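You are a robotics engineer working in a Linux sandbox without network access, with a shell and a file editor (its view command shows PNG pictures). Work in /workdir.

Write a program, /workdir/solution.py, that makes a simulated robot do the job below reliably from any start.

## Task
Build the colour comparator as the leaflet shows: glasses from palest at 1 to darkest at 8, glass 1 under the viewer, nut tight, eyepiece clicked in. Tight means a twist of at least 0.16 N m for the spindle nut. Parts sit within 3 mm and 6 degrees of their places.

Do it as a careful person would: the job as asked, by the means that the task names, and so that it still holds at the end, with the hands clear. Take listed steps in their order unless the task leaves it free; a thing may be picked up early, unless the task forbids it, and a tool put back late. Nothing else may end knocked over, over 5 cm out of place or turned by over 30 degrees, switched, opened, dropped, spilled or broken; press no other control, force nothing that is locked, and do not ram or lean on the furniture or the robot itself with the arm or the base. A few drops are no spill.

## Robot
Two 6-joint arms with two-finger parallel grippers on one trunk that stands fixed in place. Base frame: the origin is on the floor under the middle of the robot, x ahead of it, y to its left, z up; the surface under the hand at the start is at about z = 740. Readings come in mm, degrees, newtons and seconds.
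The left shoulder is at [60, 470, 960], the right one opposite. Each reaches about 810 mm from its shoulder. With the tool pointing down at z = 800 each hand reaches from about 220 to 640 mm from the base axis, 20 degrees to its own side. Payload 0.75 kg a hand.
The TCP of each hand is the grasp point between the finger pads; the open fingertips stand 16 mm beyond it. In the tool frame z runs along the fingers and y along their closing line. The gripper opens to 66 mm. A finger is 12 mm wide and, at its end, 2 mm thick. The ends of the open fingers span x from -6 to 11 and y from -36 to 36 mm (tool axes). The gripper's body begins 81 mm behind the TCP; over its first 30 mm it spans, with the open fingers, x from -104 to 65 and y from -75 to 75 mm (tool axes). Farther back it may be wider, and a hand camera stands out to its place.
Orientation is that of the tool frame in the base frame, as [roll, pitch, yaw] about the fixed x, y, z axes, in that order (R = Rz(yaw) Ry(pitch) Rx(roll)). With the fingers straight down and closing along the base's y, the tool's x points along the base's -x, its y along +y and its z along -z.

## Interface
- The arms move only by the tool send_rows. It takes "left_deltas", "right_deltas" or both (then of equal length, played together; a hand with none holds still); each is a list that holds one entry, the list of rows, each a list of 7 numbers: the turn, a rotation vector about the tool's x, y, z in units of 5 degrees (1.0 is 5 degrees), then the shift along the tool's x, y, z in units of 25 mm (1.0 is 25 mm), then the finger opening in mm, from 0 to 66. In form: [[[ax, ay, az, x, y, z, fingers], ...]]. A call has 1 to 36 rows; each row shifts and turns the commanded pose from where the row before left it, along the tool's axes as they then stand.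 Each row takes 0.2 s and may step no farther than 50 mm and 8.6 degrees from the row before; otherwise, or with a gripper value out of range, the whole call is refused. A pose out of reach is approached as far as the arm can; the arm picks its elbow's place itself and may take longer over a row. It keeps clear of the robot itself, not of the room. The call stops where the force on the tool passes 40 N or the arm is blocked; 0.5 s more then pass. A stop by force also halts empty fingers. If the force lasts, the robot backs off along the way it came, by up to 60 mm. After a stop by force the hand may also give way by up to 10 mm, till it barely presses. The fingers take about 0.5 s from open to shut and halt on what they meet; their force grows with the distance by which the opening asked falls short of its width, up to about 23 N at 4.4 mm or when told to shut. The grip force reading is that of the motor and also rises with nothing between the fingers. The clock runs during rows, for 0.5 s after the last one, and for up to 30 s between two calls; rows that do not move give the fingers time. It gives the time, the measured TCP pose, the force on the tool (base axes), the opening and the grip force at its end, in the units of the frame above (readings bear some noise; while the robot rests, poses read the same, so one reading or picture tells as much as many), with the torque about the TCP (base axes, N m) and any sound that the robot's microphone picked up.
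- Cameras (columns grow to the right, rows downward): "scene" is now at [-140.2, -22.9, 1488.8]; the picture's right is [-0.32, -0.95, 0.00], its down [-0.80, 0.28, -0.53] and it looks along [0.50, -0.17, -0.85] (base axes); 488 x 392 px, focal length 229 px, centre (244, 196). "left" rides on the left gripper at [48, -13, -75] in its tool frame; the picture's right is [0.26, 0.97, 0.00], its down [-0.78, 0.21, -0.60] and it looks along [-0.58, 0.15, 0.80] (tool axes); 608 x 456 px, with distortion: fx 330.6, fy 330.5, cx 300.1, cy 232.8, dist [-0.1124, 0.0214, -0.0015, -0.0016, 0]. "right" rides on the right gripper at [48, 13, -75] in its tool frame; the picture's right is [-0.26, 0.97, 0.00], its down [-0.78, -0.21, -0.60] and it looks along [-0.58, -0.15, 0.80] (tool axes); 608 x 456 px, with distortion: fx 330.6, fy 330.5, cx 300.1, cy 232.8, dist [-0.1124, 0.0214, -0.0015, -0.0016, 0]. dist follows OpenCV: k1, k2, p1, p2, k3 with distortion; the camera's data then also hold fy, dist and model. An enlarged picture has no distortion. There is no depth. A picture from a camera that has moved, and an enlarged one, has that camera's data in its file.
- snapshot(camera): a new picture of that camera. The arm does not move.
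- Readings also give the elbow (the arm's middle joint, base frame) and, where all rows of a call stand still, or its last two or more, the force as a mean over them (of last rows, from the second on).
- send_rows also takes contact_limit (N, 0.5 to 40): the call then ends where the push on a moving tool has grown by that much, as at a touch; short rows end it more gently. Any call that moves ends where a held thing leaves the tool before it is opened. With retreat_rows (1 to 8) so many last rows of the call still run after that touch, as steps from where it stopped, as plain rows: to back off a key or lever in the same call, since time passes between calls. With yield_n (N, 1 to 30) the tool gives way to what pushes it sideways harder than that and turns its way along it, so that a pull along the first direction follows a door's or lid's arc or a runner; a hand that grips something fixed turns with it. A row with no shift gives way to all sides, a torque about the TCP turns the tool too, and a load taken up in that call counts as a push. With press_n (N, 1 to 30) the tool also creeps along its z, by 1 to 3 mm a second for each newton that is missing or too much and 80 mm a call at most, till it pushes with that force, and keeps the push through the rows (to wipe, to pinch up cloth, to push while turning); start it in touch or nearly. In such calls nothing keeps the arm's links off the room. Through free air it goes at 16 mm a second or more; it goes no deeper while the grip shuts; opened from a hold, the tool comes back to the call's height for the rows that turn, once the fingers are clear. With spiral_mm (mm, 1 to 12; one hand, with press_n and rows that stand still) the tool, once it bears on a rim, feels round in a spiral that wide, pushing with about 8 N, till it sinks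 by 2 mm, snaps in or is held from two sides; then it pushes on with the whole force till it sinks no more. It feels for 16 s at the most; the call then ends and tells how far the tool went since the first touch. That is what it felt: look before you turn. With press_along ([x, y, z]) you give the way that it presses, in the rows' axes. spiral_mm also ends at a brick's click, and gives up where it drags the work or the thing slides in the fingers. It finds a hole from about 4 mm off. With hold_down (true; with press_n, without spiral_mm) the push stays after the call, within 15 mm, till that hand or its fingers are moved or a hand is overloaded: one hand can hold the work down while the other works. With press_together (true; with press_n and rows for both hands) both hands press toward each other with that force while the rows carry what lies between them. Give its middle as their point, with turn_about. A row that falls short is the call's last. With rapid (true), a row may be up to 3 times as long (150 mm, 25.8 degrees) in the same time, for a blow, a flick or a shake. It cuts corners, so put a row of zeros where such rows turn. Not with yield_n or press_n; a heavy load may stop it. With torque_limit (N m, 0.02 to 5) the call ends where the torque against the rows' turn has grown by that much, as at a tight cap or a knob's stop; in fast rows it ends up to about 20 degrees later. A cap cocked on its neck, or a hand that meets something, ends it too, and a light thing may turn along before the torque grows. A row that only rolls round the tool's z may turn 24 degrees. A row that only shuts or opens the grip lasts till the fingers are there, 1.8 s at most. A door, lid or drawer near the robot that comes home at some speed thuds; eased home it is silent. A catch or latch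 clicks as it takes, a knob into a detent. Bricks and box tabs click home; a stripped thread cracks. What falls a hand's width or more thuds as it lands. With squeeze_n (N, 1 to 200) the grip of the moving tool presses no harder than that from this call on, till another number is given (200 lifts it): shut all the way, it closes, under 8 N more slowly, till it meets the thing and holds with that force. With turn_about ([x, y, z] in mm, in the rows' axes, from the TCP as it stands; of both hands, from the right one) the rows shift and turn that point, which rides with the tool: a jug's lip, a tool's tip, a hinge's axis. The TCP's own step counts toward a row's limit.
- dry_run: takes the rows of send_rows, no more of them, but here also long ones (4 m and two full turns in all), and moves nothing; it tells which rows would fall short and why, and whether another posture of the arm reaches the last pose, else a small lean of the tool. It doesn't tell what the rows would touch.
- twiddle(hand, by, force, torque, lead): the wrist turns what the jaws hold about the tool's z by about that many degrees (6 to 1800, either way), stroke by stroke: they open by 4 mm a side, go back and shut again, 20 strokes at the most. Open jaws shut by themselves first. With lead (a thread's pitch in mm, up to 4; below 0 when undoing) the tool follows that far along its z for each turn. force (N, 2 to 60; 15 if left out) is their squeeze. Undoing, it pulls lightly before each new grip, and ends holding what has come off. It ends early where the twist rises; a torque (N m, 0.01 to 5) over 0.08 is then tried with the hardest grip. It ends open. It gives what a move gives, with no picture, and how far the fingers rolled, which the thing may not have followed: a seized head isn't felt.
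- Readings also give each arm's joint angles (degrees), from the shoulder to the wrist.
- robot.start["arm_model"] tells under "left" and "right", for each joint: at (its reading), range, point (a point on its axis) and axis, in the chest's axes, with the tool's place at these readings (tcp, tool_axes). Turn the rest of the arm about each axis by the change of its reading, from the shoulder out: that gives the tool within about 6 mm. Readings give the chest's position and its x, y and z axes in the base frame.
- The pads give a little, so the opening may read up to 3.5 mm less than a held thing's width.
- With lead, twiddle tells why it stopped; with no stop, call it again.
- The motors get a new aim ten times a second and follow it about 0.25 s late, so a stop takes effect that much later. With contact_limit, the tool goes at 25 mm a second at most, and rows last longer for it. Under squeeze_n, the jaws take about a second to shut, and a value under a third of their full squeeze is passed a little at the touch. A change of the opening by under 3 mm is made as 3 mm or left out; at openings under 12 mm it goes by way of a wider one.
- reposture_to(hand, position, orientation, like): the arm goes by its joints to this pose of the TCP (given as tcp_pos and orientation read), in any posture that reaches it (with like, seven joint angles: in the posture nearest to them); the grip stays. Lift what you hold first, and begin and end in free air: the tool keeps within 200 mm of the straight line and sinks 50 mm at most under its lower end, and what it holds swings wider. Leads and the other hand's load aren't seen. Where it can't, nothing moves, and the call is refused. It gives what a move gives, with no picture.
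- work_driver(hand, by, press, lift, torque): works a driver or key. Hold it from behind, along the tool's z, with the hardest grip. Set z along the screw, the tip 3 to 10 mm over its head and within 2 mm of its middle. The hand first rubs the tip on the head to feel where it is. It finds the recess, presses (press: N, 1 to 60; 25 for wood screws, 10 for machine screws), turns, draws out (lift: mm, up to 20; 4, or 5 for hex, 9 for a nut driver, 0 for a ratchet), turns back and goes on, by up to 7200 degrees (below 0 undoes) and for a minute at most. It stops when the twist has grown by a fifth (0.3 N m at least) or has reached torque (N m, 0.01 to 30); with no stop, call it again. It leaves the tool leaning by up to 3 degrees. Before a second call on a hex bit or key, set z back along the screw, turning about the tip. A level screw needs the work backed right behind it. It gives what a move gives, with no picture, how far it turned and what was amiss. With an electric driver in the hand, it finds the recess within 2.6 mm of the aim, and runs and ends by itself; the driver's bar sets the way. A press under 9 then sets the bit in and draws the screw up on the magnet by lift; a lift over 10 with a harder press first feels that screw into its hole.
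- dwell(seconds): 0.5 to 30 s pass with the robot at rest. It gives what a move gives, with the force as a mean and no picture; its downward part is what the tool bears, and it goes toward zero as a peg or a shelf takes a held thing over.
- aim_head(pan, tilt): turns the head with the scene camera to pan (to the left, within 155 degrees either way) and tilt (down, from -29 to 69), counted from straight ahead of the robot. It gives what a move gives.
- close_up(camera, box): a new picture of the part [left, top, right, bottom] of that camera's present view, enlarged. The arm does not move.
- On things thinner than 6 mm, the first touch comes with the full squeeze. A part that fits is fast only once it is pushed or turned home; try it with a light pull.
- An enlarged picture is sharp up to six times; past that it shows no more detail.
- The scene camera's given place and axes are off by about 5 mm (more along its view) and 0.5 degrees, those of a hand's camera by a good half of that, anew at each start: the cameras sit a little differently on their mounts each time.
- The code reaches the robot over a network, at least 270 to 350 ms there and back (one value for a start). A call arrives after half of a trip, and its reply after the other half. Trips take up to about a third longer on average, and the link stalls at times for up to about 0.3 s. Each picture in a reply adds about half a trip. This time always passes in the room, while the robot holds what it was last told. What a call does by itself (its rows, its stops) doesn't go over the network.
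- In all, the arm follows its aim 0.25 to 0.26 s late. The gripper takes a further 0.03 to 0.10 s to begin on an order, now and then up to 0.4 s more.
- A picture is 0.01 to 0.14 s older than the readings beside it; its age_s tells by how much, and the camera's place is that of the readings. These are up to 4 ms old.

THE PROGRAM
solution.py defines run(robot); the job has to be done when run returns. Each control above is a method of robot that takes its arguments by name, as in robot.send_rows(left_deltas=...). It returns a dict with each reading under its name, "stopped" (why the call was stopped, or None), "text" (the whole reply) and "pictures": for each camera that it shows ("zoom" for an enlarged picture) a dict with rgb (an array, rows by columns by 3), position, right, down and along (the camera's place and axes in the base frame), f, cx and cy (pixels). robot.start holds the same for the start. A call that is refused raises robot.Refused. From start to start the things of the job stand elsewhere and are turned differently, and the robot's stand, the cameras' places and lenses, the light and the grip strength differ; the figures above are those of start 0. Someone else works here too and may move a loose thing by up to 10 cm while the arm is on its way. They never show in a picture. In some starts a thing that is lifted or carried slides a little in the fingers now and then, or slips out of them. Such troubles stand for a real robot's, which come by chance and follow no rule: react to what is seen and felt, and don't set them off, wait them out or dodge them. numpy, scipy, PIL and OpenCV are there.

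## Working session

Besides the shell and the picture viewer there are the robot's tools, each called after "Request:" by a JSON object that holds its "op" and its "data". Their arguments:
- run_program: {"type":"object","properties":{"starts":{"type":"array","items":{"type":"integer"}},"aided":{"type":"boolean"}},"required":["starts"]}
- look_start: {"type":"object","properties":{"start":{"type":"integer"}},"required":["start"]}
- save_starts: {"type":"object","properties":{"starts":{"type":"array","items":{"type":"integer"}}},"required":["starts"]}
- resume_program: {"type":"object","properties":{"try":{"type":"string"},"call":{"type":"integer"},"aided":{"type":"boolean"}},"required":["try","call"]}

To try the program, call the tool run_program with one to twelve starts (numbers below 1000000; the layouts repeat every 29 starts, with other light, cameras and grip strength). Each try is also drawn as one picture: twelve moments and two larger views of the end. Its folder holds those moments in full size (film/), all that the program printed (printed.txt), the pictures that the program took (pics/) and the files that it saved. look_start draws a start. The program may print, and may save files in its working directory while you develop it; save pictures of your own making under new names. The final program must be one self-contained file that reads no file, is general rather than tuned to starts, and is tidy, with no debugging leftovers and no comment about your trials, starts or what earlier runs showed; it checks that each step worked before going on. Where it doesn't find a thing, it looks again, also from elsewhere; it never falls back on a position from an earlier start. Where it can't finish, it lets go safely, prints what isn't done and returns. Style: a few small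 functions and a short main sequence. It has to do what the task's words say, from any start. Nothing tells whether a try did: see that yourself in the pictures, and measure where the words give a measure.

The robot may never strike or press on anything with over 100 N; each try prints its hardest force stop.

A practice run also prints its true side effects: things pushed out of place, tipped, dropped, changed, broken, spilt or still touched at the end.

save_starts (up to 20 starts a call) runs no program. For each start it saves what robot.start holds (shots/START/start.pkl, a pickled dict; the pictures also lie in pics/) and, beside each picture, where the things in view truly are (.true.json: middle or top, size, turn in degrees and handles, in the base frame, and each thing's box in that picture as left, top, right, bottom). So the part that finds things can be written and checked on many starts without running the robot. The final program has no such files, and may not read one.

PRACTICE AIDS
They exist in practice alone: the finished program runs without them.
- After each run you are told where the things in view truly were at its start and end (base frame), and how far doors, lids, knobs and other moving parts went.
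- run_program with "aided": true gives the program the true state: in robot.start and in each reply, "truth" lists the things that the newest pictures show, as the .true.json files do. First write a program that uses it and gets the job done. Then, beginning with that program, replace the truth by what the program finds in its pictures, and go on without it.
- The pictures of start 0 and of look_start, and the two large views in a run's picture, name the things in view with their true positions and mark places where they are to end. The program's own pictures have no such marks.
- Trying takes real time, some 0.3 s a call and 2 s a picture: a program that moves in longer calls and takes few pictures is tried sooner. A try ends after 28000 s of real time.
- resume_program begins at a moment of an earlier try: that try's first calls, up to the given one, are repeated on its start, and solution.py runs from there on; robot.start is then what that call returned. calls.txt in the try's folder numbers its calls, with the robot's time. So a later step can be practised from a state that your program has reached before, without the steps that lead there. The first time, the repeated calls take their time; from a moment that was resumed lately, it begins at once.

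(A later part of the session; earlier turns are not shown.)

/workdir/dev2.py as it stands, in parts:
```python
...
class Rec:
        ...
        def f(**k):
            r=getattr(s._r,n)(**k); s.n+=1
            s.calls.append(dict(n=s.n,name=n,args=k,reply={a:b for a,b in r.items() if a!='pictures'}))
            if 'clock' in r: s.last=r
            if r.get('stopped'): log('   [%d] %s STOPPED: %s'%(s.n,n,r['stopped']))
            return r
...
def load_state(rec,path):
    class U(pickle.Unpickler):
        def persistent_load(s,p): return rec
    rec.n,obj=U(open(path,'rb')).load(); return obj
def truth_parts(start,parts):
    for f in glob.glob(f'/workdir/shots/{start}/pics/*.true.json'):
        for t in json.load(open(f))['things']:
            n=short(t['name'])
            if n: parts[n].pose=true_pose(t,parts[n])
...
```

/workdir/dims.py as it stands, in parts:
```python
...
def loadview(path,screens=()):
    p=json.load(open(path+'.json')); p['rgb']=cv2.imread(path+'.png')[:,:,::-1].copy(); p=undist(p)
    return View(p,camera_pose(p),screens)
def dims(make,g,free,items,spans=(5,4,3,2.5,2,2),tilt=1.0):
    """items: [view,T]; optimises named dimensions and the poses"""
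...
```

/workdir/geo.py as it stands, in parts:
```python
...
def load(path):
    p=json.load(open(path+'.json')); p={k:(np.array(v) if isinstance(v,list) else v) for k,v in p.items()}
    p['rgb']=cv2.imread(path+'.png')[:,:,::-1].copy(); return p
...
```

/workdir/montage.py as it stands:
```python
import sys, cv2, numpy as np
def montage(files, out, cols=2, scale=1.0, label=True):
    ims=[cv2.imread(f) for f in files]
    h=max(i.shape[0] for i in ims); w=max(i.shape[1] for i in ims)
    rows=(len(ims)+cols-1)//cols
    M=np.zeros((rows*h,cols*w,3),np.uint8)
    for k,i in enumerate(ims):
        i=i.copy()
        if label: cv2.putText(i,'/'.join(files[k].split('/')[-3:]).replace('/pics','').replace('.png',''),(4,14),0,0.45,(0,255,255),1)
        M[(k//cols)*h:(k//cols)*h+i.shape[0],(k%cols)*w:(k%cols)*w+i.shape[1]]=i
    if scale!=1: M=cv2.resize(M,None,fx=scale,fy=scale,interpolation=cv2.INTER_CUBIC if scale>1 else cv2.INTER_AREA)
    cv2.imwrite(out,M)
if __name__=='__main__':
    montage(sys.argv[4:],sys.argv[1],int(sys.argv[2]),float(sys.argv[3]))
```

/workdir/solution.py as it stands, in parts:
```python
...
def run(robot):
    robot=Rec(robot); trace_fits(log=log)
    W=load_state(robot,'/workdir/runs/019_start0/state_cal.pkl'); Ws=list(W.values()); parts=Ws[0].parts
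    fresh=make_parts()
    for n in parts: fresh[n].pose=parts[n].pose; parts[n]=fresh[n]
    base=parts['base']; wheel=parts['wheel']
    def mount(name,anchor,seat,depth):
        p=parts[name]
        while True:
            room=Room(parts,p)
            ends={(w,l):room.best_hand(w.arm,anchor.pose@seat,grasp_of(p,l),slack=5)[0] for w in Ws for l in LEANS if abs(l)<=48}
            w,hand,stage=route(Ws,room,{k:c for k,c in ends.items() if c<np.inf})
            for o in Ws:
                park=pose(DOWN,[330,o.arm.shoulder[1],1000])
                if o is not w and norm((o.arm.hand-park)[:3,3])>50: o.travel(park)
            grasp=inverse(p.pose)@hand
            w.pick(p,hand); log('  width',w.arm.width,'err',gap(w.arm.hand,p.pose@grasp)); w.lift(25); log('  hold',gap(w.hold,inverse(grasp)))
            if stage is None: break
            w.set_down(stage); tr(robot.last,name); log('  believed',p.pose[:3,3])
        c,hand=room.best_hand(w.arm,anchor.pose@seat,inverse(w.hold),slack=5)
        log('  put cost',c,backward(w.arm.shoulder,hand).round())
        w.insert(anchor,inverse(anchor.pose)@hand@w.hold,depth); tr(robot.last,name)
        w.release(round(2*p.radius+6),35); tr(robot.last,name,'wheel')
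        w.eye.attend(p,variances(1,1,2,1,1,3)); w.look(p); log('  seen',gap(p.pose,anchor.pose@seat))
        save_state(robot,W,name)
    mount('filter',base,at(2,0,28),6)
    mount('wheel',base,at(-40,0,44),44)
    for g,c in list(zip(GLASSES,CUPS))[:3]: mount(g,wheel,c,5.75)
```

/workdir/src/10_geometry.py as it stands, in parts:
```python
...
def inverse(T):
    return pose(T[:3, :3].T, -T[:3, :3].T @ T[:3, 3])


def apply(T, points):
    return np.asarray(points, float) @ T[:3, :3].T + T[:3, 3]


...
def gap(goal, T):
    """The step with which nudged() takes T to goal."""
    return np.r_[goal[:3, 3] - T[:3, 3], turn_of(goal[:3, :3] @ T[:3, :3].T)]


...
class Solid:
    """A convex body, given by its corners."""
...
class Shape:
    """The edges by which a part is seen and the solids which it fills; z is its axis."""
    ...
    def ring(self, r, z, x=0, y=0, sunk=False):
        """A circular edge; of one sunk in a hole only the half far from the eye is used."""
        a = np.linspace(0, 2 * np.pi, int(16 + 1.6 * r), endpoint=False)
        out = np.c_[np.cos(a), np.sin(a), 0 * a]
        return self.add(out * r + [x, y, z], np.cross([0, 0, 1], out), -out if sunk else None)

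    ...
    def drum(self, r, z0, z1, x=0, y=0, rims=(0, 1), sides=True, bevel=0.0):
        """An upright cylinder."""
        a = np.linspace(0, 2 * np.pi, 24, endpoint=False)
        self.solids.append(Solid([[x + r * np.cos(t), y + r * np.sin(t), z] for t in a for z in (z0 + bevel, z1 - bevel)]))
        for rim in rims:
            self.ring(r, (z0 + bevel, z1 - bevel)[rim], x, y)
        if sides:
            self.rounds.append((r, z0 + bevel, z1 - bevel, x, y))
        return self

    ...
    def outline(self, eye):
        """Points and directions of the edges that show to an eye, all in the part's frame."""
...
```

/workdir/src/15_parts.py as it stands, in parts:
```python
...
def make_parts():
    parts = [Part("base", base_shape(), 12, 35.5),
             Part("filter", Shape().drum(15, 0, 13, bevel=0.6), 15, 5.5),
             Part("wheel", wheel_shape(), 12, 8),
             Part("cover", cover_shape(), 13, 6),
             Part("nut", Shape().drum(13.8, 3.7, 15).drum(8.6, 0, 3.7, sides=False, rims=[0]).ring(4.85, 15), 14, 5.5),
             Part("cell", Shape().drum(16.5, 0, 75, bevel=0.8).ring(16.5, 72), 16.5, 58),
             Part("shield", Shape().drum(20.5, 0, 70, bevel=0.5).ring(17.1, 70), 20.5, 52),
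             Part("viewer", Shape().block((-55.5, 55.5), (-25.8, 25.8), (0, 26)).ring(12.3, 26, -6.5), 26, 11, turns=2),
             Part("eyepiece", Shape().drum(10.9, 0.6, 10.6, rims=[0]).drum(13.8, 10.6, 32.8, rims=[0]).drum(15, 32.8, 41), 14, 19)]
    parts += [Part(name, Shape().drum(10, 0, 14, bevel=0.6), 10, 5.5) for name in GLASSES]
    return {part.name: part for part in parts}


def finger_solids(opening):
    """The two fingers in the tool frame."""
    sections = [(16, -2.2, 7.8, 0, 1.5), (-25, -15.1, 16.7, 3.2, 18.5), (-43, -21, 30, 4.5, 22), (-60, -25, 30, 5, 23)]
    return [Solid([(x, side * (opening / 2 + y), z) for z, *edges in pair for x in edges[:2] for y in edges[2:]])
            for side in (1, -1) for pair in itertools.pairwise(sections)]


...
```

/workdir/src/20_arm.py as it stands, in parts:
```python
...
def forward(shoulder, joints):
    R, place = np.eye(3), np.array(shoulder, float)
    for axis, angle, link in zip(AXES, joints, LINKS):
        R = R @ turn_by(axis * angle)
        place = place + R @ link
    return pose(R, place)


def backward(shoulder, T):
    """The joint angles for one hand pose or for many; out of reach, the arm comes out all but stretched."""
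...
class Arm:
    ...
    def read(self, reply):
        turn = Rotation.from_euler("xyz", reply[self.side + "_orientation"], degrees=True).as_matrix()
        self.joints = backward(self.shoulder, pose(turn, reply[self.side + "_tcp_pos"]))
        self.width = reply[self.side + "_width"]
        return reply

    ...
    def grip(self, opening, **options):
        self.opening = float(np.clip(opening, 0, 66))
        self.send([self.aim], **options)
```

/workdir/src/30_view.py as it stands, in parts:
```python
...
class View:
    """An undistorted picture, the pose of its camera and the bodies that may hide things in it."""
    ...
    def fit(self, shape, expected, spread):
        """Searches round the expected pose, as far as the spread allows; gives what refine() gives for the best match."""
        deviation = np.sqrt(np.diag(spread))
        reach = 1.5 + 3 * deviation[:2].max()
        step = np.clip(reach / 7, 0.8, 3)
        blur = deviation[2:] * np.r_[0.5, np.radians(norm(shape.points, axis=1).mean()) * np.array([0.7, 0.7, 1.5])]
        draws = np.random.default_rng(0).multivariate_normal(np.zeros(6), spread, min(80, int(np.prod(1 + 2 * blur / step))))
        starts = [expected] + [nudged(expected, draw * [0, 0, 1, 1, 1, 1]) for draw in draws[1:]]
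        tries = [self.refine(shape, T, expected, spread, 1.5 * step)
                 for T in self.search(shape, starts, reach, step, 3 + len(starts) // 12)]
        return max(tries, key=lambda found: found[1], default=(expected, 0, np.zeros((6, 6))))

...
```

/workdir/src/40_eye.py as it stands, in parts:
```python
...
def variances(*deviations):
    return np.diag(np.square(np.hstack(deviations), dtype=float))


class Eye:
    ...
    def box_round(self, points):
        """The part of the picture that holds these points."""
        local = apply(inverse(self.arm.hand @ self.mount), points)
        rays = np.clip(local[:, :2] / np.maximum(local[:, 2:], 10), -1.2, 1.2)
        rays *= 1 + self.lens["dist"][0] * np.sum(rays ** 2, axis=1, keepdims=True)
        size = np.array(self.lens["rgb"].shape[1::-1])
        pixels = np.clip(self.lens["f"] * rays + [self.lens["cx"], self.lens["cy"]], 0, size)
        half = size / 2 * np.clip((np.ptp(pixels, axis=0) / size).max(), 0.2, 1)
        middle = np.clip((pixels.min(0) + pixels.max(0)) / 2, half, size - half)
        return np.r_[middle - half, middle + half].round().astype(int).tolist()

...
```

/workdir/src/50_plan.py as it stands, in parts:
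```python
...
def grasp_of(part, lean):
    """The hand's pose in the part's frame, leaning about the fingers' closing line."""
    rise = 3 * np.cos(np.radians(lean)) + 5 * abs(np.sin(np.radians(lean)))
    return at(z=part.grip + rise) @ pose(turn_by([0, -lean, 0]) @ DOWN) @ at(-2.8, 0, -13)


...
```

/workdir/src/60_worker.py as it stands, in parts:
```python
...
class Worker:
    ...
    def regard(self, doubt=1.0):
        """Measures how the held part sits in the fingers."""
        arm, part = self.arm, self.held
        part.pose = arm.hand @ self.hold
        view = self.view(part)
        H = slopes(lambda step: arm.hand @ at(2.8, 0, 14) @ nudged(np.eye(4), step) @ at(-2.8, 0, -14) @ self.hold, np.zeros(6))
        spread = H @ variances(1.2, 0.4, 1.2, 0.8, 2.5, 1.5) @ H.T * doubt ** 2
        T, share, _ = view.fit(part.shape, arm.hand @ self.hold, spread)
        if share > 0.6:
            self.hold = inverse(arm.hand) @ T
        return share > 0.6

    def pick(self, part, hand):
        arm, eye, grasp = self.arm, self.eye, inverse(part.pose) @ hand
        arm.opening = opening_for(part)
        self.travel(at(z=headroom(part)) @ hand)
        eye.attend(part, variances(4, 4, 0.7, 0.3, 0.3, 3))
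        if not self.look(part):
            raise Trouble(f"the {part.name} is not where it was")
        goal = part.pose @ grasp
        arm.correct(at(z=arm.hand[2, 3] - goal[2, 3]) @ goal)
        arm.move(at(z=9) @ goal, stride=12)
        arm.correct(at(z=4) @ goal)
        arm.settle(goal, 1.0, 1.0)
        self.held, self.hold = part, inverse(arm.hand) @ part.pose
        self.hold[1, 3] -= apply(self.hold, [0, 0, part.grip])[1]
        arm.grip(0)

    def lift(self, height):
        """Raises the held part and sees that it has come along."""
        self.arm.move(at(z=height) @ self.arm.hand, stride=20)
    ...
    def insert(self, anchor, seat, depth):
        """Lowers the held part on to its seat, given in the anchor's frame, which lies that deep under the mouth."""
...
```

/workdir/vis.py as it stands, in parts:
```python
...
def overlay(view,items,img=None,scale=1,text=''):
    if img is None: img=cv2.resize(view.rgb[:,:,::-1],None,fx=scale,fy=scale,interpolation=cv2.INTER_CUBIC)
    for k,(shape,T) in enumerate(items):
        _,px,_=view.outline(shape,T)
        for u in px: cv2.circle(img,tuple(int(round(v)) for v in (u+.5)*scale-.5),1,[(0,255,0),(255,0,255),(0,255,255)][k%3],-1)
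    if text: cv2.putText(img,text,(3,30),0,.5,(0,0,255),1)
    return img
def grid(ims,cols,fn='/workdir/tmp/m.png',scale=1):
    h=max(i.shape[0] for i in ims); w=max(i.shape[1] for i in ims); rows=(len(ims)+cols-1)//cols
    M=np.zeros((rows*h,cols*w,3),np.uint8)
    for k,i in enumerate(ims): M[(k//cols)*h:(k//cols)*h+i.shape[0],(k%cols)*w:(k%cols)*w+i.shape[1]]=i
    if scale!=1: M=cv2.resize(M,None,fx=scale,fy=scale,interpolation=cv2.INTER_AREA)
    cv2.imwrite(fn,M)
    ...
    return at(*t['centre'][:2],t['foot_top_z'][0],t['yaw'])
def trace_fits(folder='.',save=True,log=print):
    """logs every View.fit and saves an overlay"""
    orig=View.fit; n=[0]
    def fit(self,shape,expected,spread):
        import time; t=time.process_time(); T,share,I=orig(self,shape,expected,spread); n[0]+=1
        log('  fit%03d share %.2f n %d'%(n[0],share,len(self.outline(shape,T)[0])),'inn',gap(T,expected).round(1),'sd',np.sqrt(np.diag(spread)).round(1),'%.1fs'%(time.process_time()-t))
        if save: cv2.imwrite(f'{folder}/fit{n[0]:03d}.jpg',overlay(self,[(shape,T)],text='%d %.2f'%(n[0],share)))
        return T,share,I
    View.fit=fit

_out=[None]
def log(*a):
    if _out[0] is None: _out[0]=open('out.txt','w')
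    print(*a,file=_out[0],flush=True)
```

View /workdir/tmp/m.png

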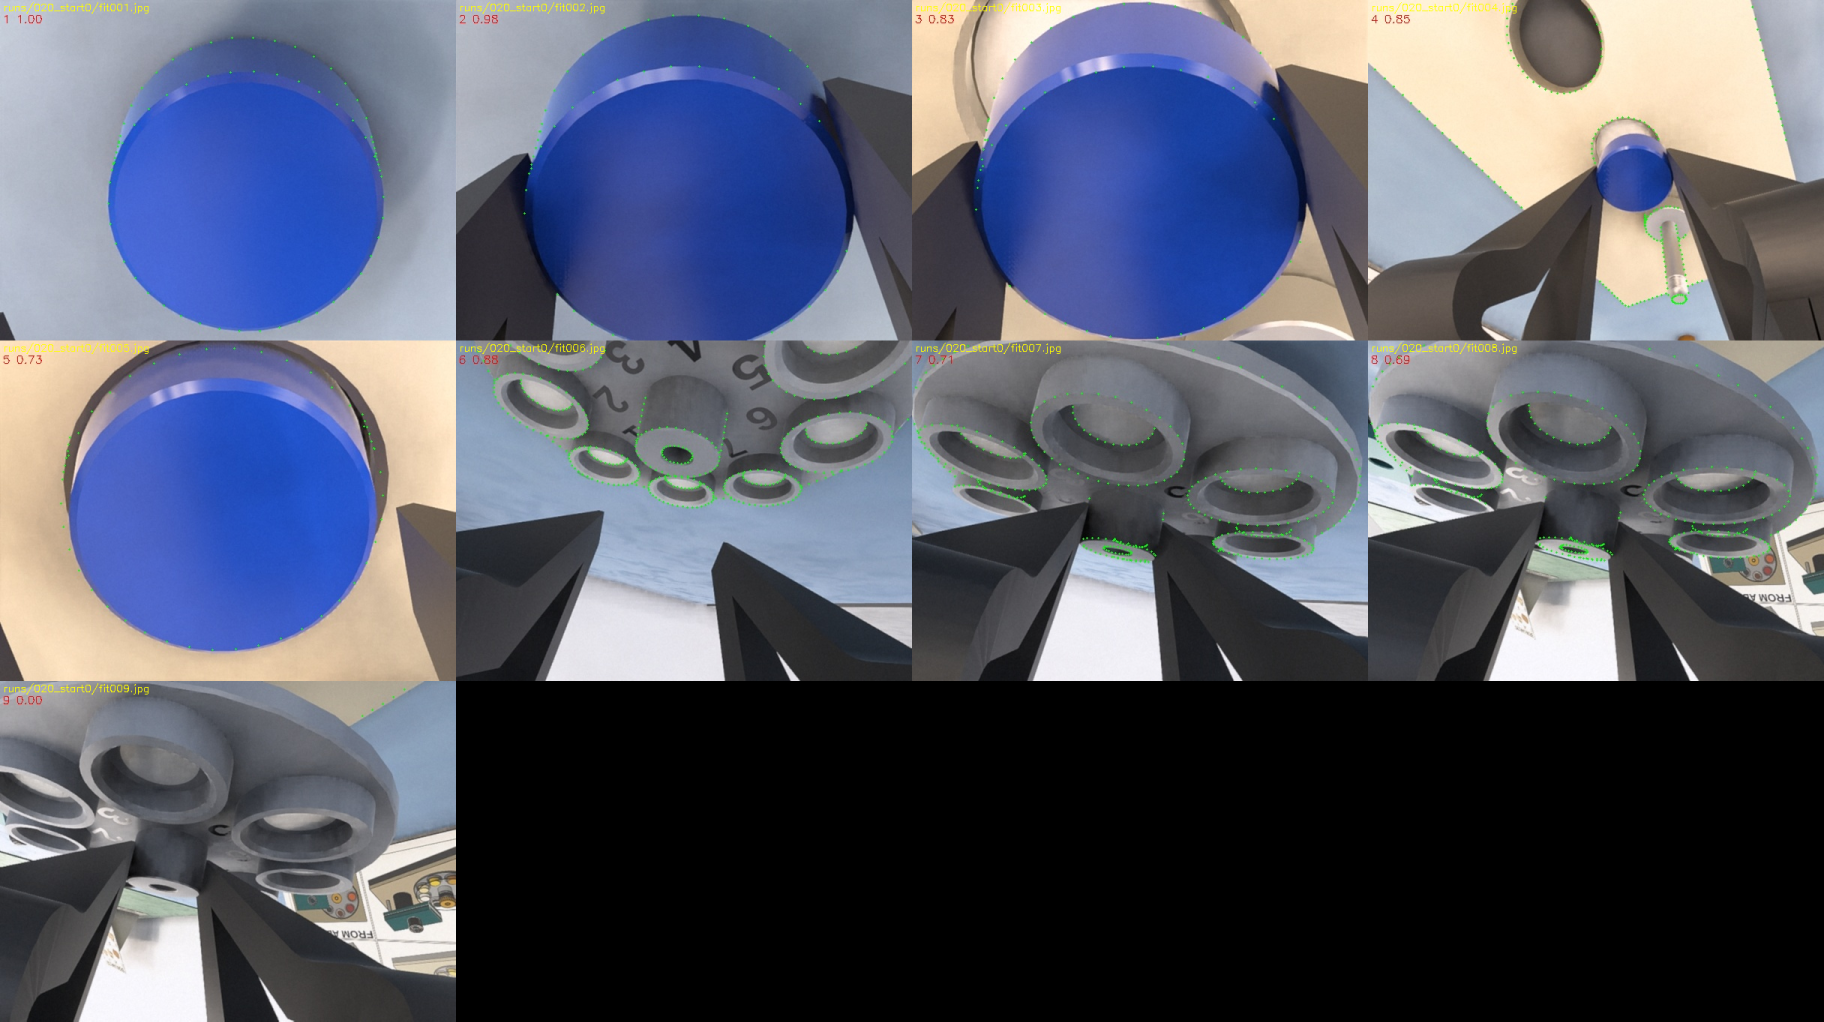

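```bash
cd /workdir && python - <<'E'
p='/workdir/vis.py'; s=open(p).read()
a=s.index('def trace_fits'); b=s.index('_out=[None]')
s=s[:a]+'''def trace_fits(folder='.',save=True,log=print):
    """logs every View.fit, saves an overlay and the data for replays"""
    orig=View.fit; n=[0]
    def fit(self,shape,expected,spread,*more,**named):
        import time; t=time.process_time(); T,share,I=orig(self,shape,expected,spread,*more,**named); n[0]+=1
        log('  fit%03d %-8s share %.2f n %d'%(n[0],getattr(shape,'name',''),share,len(self.outline(shape,T)[0])),'inn',gap(T,expected).round(1),'sd',np.sqrt(np.diag(spread)).round(1),'%.1fs'%(time.process_time()-t))
        if save:
            cv2.imwrite(f'{folder}/fit{n[0]:03d}.jpg',overlay(self,[(shape,T)],text='%d %.2f'%(n[0],share)))
            pickle.dump(dict(png=cv2.imencode('.png',self.rgb)[1],f=self.f,centre=self.centre,camera=self.camera,screens=[(s.corners,P) for s,P in self.screens],name=getattr(shape,'name',''),expected=expected,spread=spread,T=T,share=share),open(f'{folder}/fit{n[0]:03d}.pkl','wb'))
        return T,share,I
    View.fit=fit
def load_fit(path):
    d=pickle.load(open(path,'rb'))
    d['view']=View(dict(rgb=cv2.imdecode(d['png'],1),f=d['f'],cx=d['centre'][0]+.5,cy=d['centre'][1]+.5),d['camera'],[(Solid(c),P) for c,P in d['screens']])
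    return d
_mp=make_parts
def make_parts():
    P=_mp()
    for n,p in P.items(): p.shape.name=n
    return P

'''+s[b:]
open(p,'w').write(s)
E
ls runs/020_start0/pics | grep png | tr '\n' ' '
cat > tmp/a.py <<'E'
import sys; sys.path.insert(0,'/workdir')
from dims import *
parts=make_parts(); truth_parts(0,parts)
W=load_state(Rec.__new__(Rec),'runs/020_start0/state_filter.pkl')
def hv(path,s='right',w=66):
    e=W[s].eye; a=W[s].arm; v=loadview(path)
    q=backward(a.shoulder,v.camera@inverse(e.given_mount)); H=forward(a.shoulder,q+a.offsets); v.camera=H@e.mount
    v.screens=[(s,H) for s in finger_solids(w)]
    return v,H
Z=sorted(glob.glob('runs/020_start0/pics/*zoom.png'))
def fil(c,cz,cb,R=15,h=13): return Shape().drum(R,cb,h-cz).ring(R-c,h)
g=dict(c=.7,cz=.7,cb=.5); it=[]
for f,w,k in(('runs/004_start0/pics/051_zoom.png',66,0),(Z[0],41,0),(Z[1],29,1)):
    v,H=hv(f[:-4],w=w); T=H@inverse(grasp_of(parts['filter'],0)) if k else parts['filter'].pose
    it.append([v,v.fit(fil(**g),T,variances(3,3,2,.4,.4,1))[0]])
g=dims(fil,g,['c','cz','cb'],it,(4,3,3,2,2),.25); ims=[overlay(v,[(fil(**g),T)]) for v,T in it]
v,H=hv('runs/004_start0/pics/015_zoom','left'); gl=lambda **k:fil(R=10,h=14,**k); g=dict(c=.7,cz=.7,cb=.5)
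it=[[v,v.fit(gl(**g),parts['white'].pose,variances(3,3,2,.4,.4,1))[0]]]
g=dims(gl,g,['c','cz','cb'],it,(4,3,3,2,2),.1); ims+=[overlay(v,[(gl(**g),T)]) for v,T in it]
grid(ims,2)
E
python - < tmp/a.py
```

```text
048_scene.png 053_zoom.png 065_zoom.png 071_zoom.png 072_zoom.png 086_zoom.png 092_zoom.png 100_zoom.png 106_zoom.png 107_zoom.png {'c': 0.82, 'cz': 0.87, 'cb': 0.74} [0.97 0.96 0.98]
{'c': 0.83, 'cz': 0.81, 'cb': 0.69} [0.95]
```

```bash
cd /workdir && python - <<'E'
p='src/10_geometry.py'; s=open(p).read()
s=s.replace("""            self.ring(r, (z0 + bevel, z1 - bevel)[rim], x, y)
""","""            self.ring(r, (z0 + bevel, z1 - bevel)[rim], x, y)
            if bevel:
                self.ring(r - bevel, (z0, z1)[rim], x, y)
""")
open(p,'w').write(s)
p='src/15_parts.py'; s=open(p).read()
s=s.replace("drum(15, 0, 13, bevel=0.6)","drum(15, 0, 13, bevel=0.8)").replace("drum(10, 0, 14, bevel=0.6)","drum(10, 0, 14, bevel=0.8)").replace("drum(20.5, 0, 70, bevel=0.5)","drum(20.5, 0, 70, bevel=0.6)")
open(p,'w').write(s)
p='src/30_view.py'; s=open(p).read()
s=s.replace("""        return max(tries, key=lambda found: found[1], default=(expected, 0, np.zeros((6, 6))))""","""
        def merit(found):
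            change = gap(found[0], expected)
            return found[1] - 0.01 * change @ np.linalg.solve(spread, change)

        return max(tries, key=merit, default=(expected, 0, np.zeros((6, 6))))""")
open(p,'w').write(s)
p='src/40_eye.py'; s=open(p).read()
s=s.replace("np.clip((np.ptp(pixels, axis=0) / size).max(), 0.2, 1)","np.clip(((np.ptp(pixels, axis=0) + 50) / size).max(), 0.2, 1)")
open(p,'w').write(s)
p='src/60_worker.py'; s=open(p).read()
s=s.replace("""        self.held, self.hold = part, inverse(arm.hand) @ part.pose
        self.hold[1, 3] -= apply(self.hold, [0, 0, part.grip])[1]
        arm.grip(0)
""","""        arm.grip(0)
        self.held, self.hold = part, inverse(arm.hand) @ part.pose
        self.hold[1, 3] -= apply(self.hold, [0, 0, part.grip])[1]
""")
s=s.replace("variances(1.2, 0.4, 1.2, 0.8, 2.5, 1.5)","variances(1.2, 0.4, 1.0, 0.6, 1.5, 1.5)")
open(p,'w').write(s)
E
sed -i 's/if abs(l)<=48}/if l<=24}/; s/at(2,0,28),6/at(2,0,30),4/' solution.py
```

```text
(no output)
```

Request:
{"op": "resume_program", "data": {"try": "runs/017_start0", "call": 35, "aided": true}}

```text
start 0: the program crashed; ended at 255 s after 105 calls; force stops 0; side effects: none; picture: runs/021_start0/film.png
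truly, at the start (base frame, mm): comparator base middle [475.0, -150.0, 792.0], turned -91.0 degrees; daylight filter middle [561.0, -309.0, 746.0], turned -147.0 degrees; colour wheel middle [576.0, 189.0, 750.0], turned -11.0 degrees; white glass standard middle [420.0, 84.0, 747.0], turned -101.0 degrees; cream glass standard middle [395.0, 131.0, 747.0], turned 144.0 degrees; yellow glass standard middle [347.0, 207.0, 747.0], turned 98.0 degrees; gold glass standard middle [548.0, 89.0, 747.0], turned -7.0 degrees; orange glass standard middle [311.0, 265.0, 747.0], turned -155.0 degrees; red glass standard middle [423.0, 31.0, 747.0], turned 32.0 degrees; brown glass standard middle [340.0, -21.0, 747.0], turned -164.0 degrees; black glass standard middle [413.0, 264.0, 747.0], turned -106.0 degrees; wheel cover middle [515.0, -495.0, 748.0], turned 86.0 degrees; sample cell middle [319.0, -115.0, 777.0], turned 134.0 degrees; light shield middle [533.0, -390.0, 775.0], turned 163.0 degrees; prism viewer middle [358.0, -400.0, 753.0], turned 91.0 degrees; spindle nut middle [350.0, -236.0, 748.0], turned -151.0 degrees
truly, at the end (base frame, mm): comparator base middle [475.0, -150.0, 792.0], turned -91.0 degrees; colour wheel middle [476.0, -111.0, 795.0], turned -103.0 degrees; cream glass standard middle [331.0, 155.0, 747.0], turned 141.0 degrees; yellow glass standard middle [347.0, 207.0, 747.0], turned 98.0 degrees; orange glass standard middle [311.0, 265.0, 747.0], turned -155.0 degrees; brown glass standard middle [340.0, -21.0, 747.0], turned -164.0 degrees; black glass standard middle [413.0, 264.0, 747.0], turned -106.0 degrees; wheel cover middle [515.0, -495.0, 748.0], turned 86.0 degrees; sample cell middle [319.0, -115.0, 777.0], turned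 134.0 degrees; light shield middle [533.0, -390.0, 775.0], turned 163.0 degrees; prism viewer middle [358.0, -400.0, 753.0], turned 91.0 degrees; eyepiece middle [398.0, -523.0, 754.0], turned -110.0 degrees
Traceback (most recent call last):
  File "solution.py", line 30, in run
    for g,c in list(zip(GLASSES,CUPS))[:3]: mount(g,wheel,c,5.75)
                                            ~~~~~^^^^^^^^^^^^^^^^
  File "solution.py", line 19, in mount
    w.pick(p,hand); log('  width',w.arm.width,'err',gap(w.arm.hand,p.pose@grasp)); w.lift(25); log('  hold',gap(w.hold,inverse(grasp)))
    ~~~~~~^^^^^^^^
  File "/workdir/src/60_worker.py", line 71, in pick
    raise Trouble(f"the {part.name} is not where it was")
vis.Trouble: the cream is not where it was
```

```bash
cd /workdir && cat runs/021_start0/out.txt | cut -c1-200; python montage.py tmp/m.png 5 0.6 runs/021_start0/fit*.jpg
```

```text
  route filter right 0 cost 0.0 + 0.0 None
  fit001 filter   share 0.92 n 112 inn [ 1.9 -0.4 -0.6  0.4  0.3 -0.1] sd [4.9 5.5 2.9 0.9 0.9 3.1] 0.0s
  width 28.8 err [-0.68  1.86  0.68  0.35  0.12  0.21]
  fit002 filter   share 0.93 n 91 inn [ 0.1  0.4 -0.1  0.6  0.2  0.1] sd [0.7 1.  1.  1.3 1.  1.5] 0.1s
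  hold [-1.79  0.25  0.73 -0.06  0.27  0.1 ]
  put cost 0.00014921091252162455 [ 38.  45.  72.   0.  62. -67.]
  fit003 filter   share 0.90 n 92 inn [ 0.  -0.   0.  -0.2 -0.1 -0. ] sd [0.5 1.2 1.  1.5 0.7 1.5] 0.1s
  fit004 base     share 0.89 n 187 inn [ 3.2 -2.1  2.   0.1  0.3  0.8] sd [3.9 4.  1.6 0.5 0.5 3.1] 0.2s
   aim [ 0.06  0.29  0.72  0.32 -0.49 -0.17]
   in [ 1.66  0.84  3.34  0.21 -0.49  0.23]
   down [ 1.76  1.97  3.94  0.79 -0.8  -0.15]
   down [ 1.68  2.22  4.01  0.54 -1.05  0.05]
   truth filter [478.0, -150.0, 781.0] yaw 15.0 tilt 1 [774.0, 788.0]
   truth filter [474.0, -152.0, 776.0] yaw 11.0 tilt 0 [770.0, 783.0]
   truth wheel [576.0, 189.0, 750.0] yaw -11.0 tilt 0 [740.0, 759.0]
  fit005 filter   share 0.55 n 110 inn [-2.  -6.3  1.6  0.8 -0.1 -0.3] sd [2.  2.2 2.4 1.3 1.3 3.1] 0.1s
  seen [  2.09   2.43   4.01  -0.38  -1.39 105.05]
CHECKPOINT filter call 66
  route wheel left -48 cost 2.0 + 2.6 None
  fit006 wheel    share 0.95 n 361 inn [-3.3  3.  -2.   0.2 -0.1 -0.4] sd [4.6 5.1 1.8 0.5 0.5 3. ] 0.1s
  width 23.2 err [ 0.18 -0.04 -0.34 -0.15  1.17  0.42]
  fit007 wheel    share 0.89 n 361 inn [ 0.2  0.1 -0.3  0.1 -0.3  0. ] sd [1.1 0.6 1.1 1.2 1.5 1.1] 0.5s
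  hold [ 0.54  0.05  0.11 -0.42  1.5   0.1 ]
  put cost 2.574046226515877 [ -49.   61.   51.  -38.   30. -128.]
  fit008 wheel    share 0.89 n 361 inn [-0.  -0.  -0.1 -0.  -0.   0. ] sd [0.6 1.1 1.1 1.5 1.2 1.1] 0.5s
  fit009 base     share 0.99 n 101 inn [-1.6  0.8  1.7 -0.2 -0.5 -0.8] sd [4.5 3.9 2.2 0.5 0.6 3. ] 0.3s
   aim [-0.1  -0.43  0.62 -0.45 -0.66  0.31]
   in [ 0.24  0.41  3.23 -0.13 -0.36  0.7 ]
   down [ 0.42  0.75 -0.47  0.17  0.04 -0.34]
   down [ 1.17 -0.07 -1.14 -0.81  0.   -0.5 ]
   truth wheel [475.0, -111.0, 795.0] yaw -106.0 tilt 0 [785.0, 804.0]
   truth wheel [475.0, -111.0, 795.0] yaw -106.0 tilt 0 [785.0, 804.0]
  fit010 wheel    share 0.91 n 328 inn [-0.9  0.5  0.6  0.5 -0.2  0.1] sd [2.1 1.8 2.3 1.1 1.1 3. ] 0.6s
  seen [  0.78  -0.09  -0.5   -0.32  -0.24 -15.38]
CHECKPOINT wheel call 99
  route white right 24 cost 1.3 + 0.5 None
  fit011 white    share 0.84 n 104 inn [-0.2  0.8  2.4 -0.1  0.2  0. ] sd [4.7 4.5 2.2 1.2 1.2 3.2] 0.0s
  width 18.6 err [-0.02 -0.37 -1.99  0.93 -0.27 -0.5 ]
  fit012 white    share 0.88 n 80 inn [-0.8 -1.   0.9 -0.1  0.   0. ] sd [0.6 1.1 1.  1.4 1.  1.4] 0.0s
  hold [-0.05  0.28 -3.14 -0.04  1.02 -0.54]
  put cost 0.5469181227443459 [ 31.  36.  91.  30.  44. -78.]
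  fit013 white    share 0.88 n 81 inn [-0.1 -0.3  0.1 -0.1  0.1 -0.1] sd [0.4 1.2 1.  1.5 0.8 1.4] 0.1s
  fit014 wheel    share 0.92 n 309 inn [ 0.1 -1.7 -1.6  0.1  0.5  0.6] sd [3.8 3.6 2.3 0.5 0.6 3. ] 0.2s
   aim [ 0.03  0.06 -0.24  0.34 -0.95 -0.49]
   in [ 0.95  0.04  1.74 -0.26 -0.15 -0.28]
   down [ 2.71 -0.31  3.71 -0.1  -0.44 -0.4 ]
   down [ 2.92 -0.55  3.21  0.26 -0.46  0.01]
   truth white [468.0, -150.0, 799.0] yaw -76.0 tilt 1 [792.0, 806.0]
   truth wheel [476.0, -111.0, 795.0] yaw -103.0 tilt 0 [785.0, 804.0]
   truth white [467.0, -151.0, 796.0] yaw -81.0 tilt 0 [789.0, 803.0]
  fit015 white    share 0.90 n 70 inn [-0.1  0.1 -3.5 -0.1  0.6 -0. ] sd [1.9 2.  2.4 1.5 1.5 3.2] 0.1s
  seen [ 3.09 -0.58  0.83  0.09 -0.13 30.01]
CHECKPOINT white call 135
  route cream right -36 cost 2.4 + 1.1 None
  fit016 cream    share 0.01 n 91 inn [ 0.2 -0.4 -0.   0.   0.  -0. ] sd [4.3 4.3 3.1 1.2 1.2 3.2] 0.0s
```

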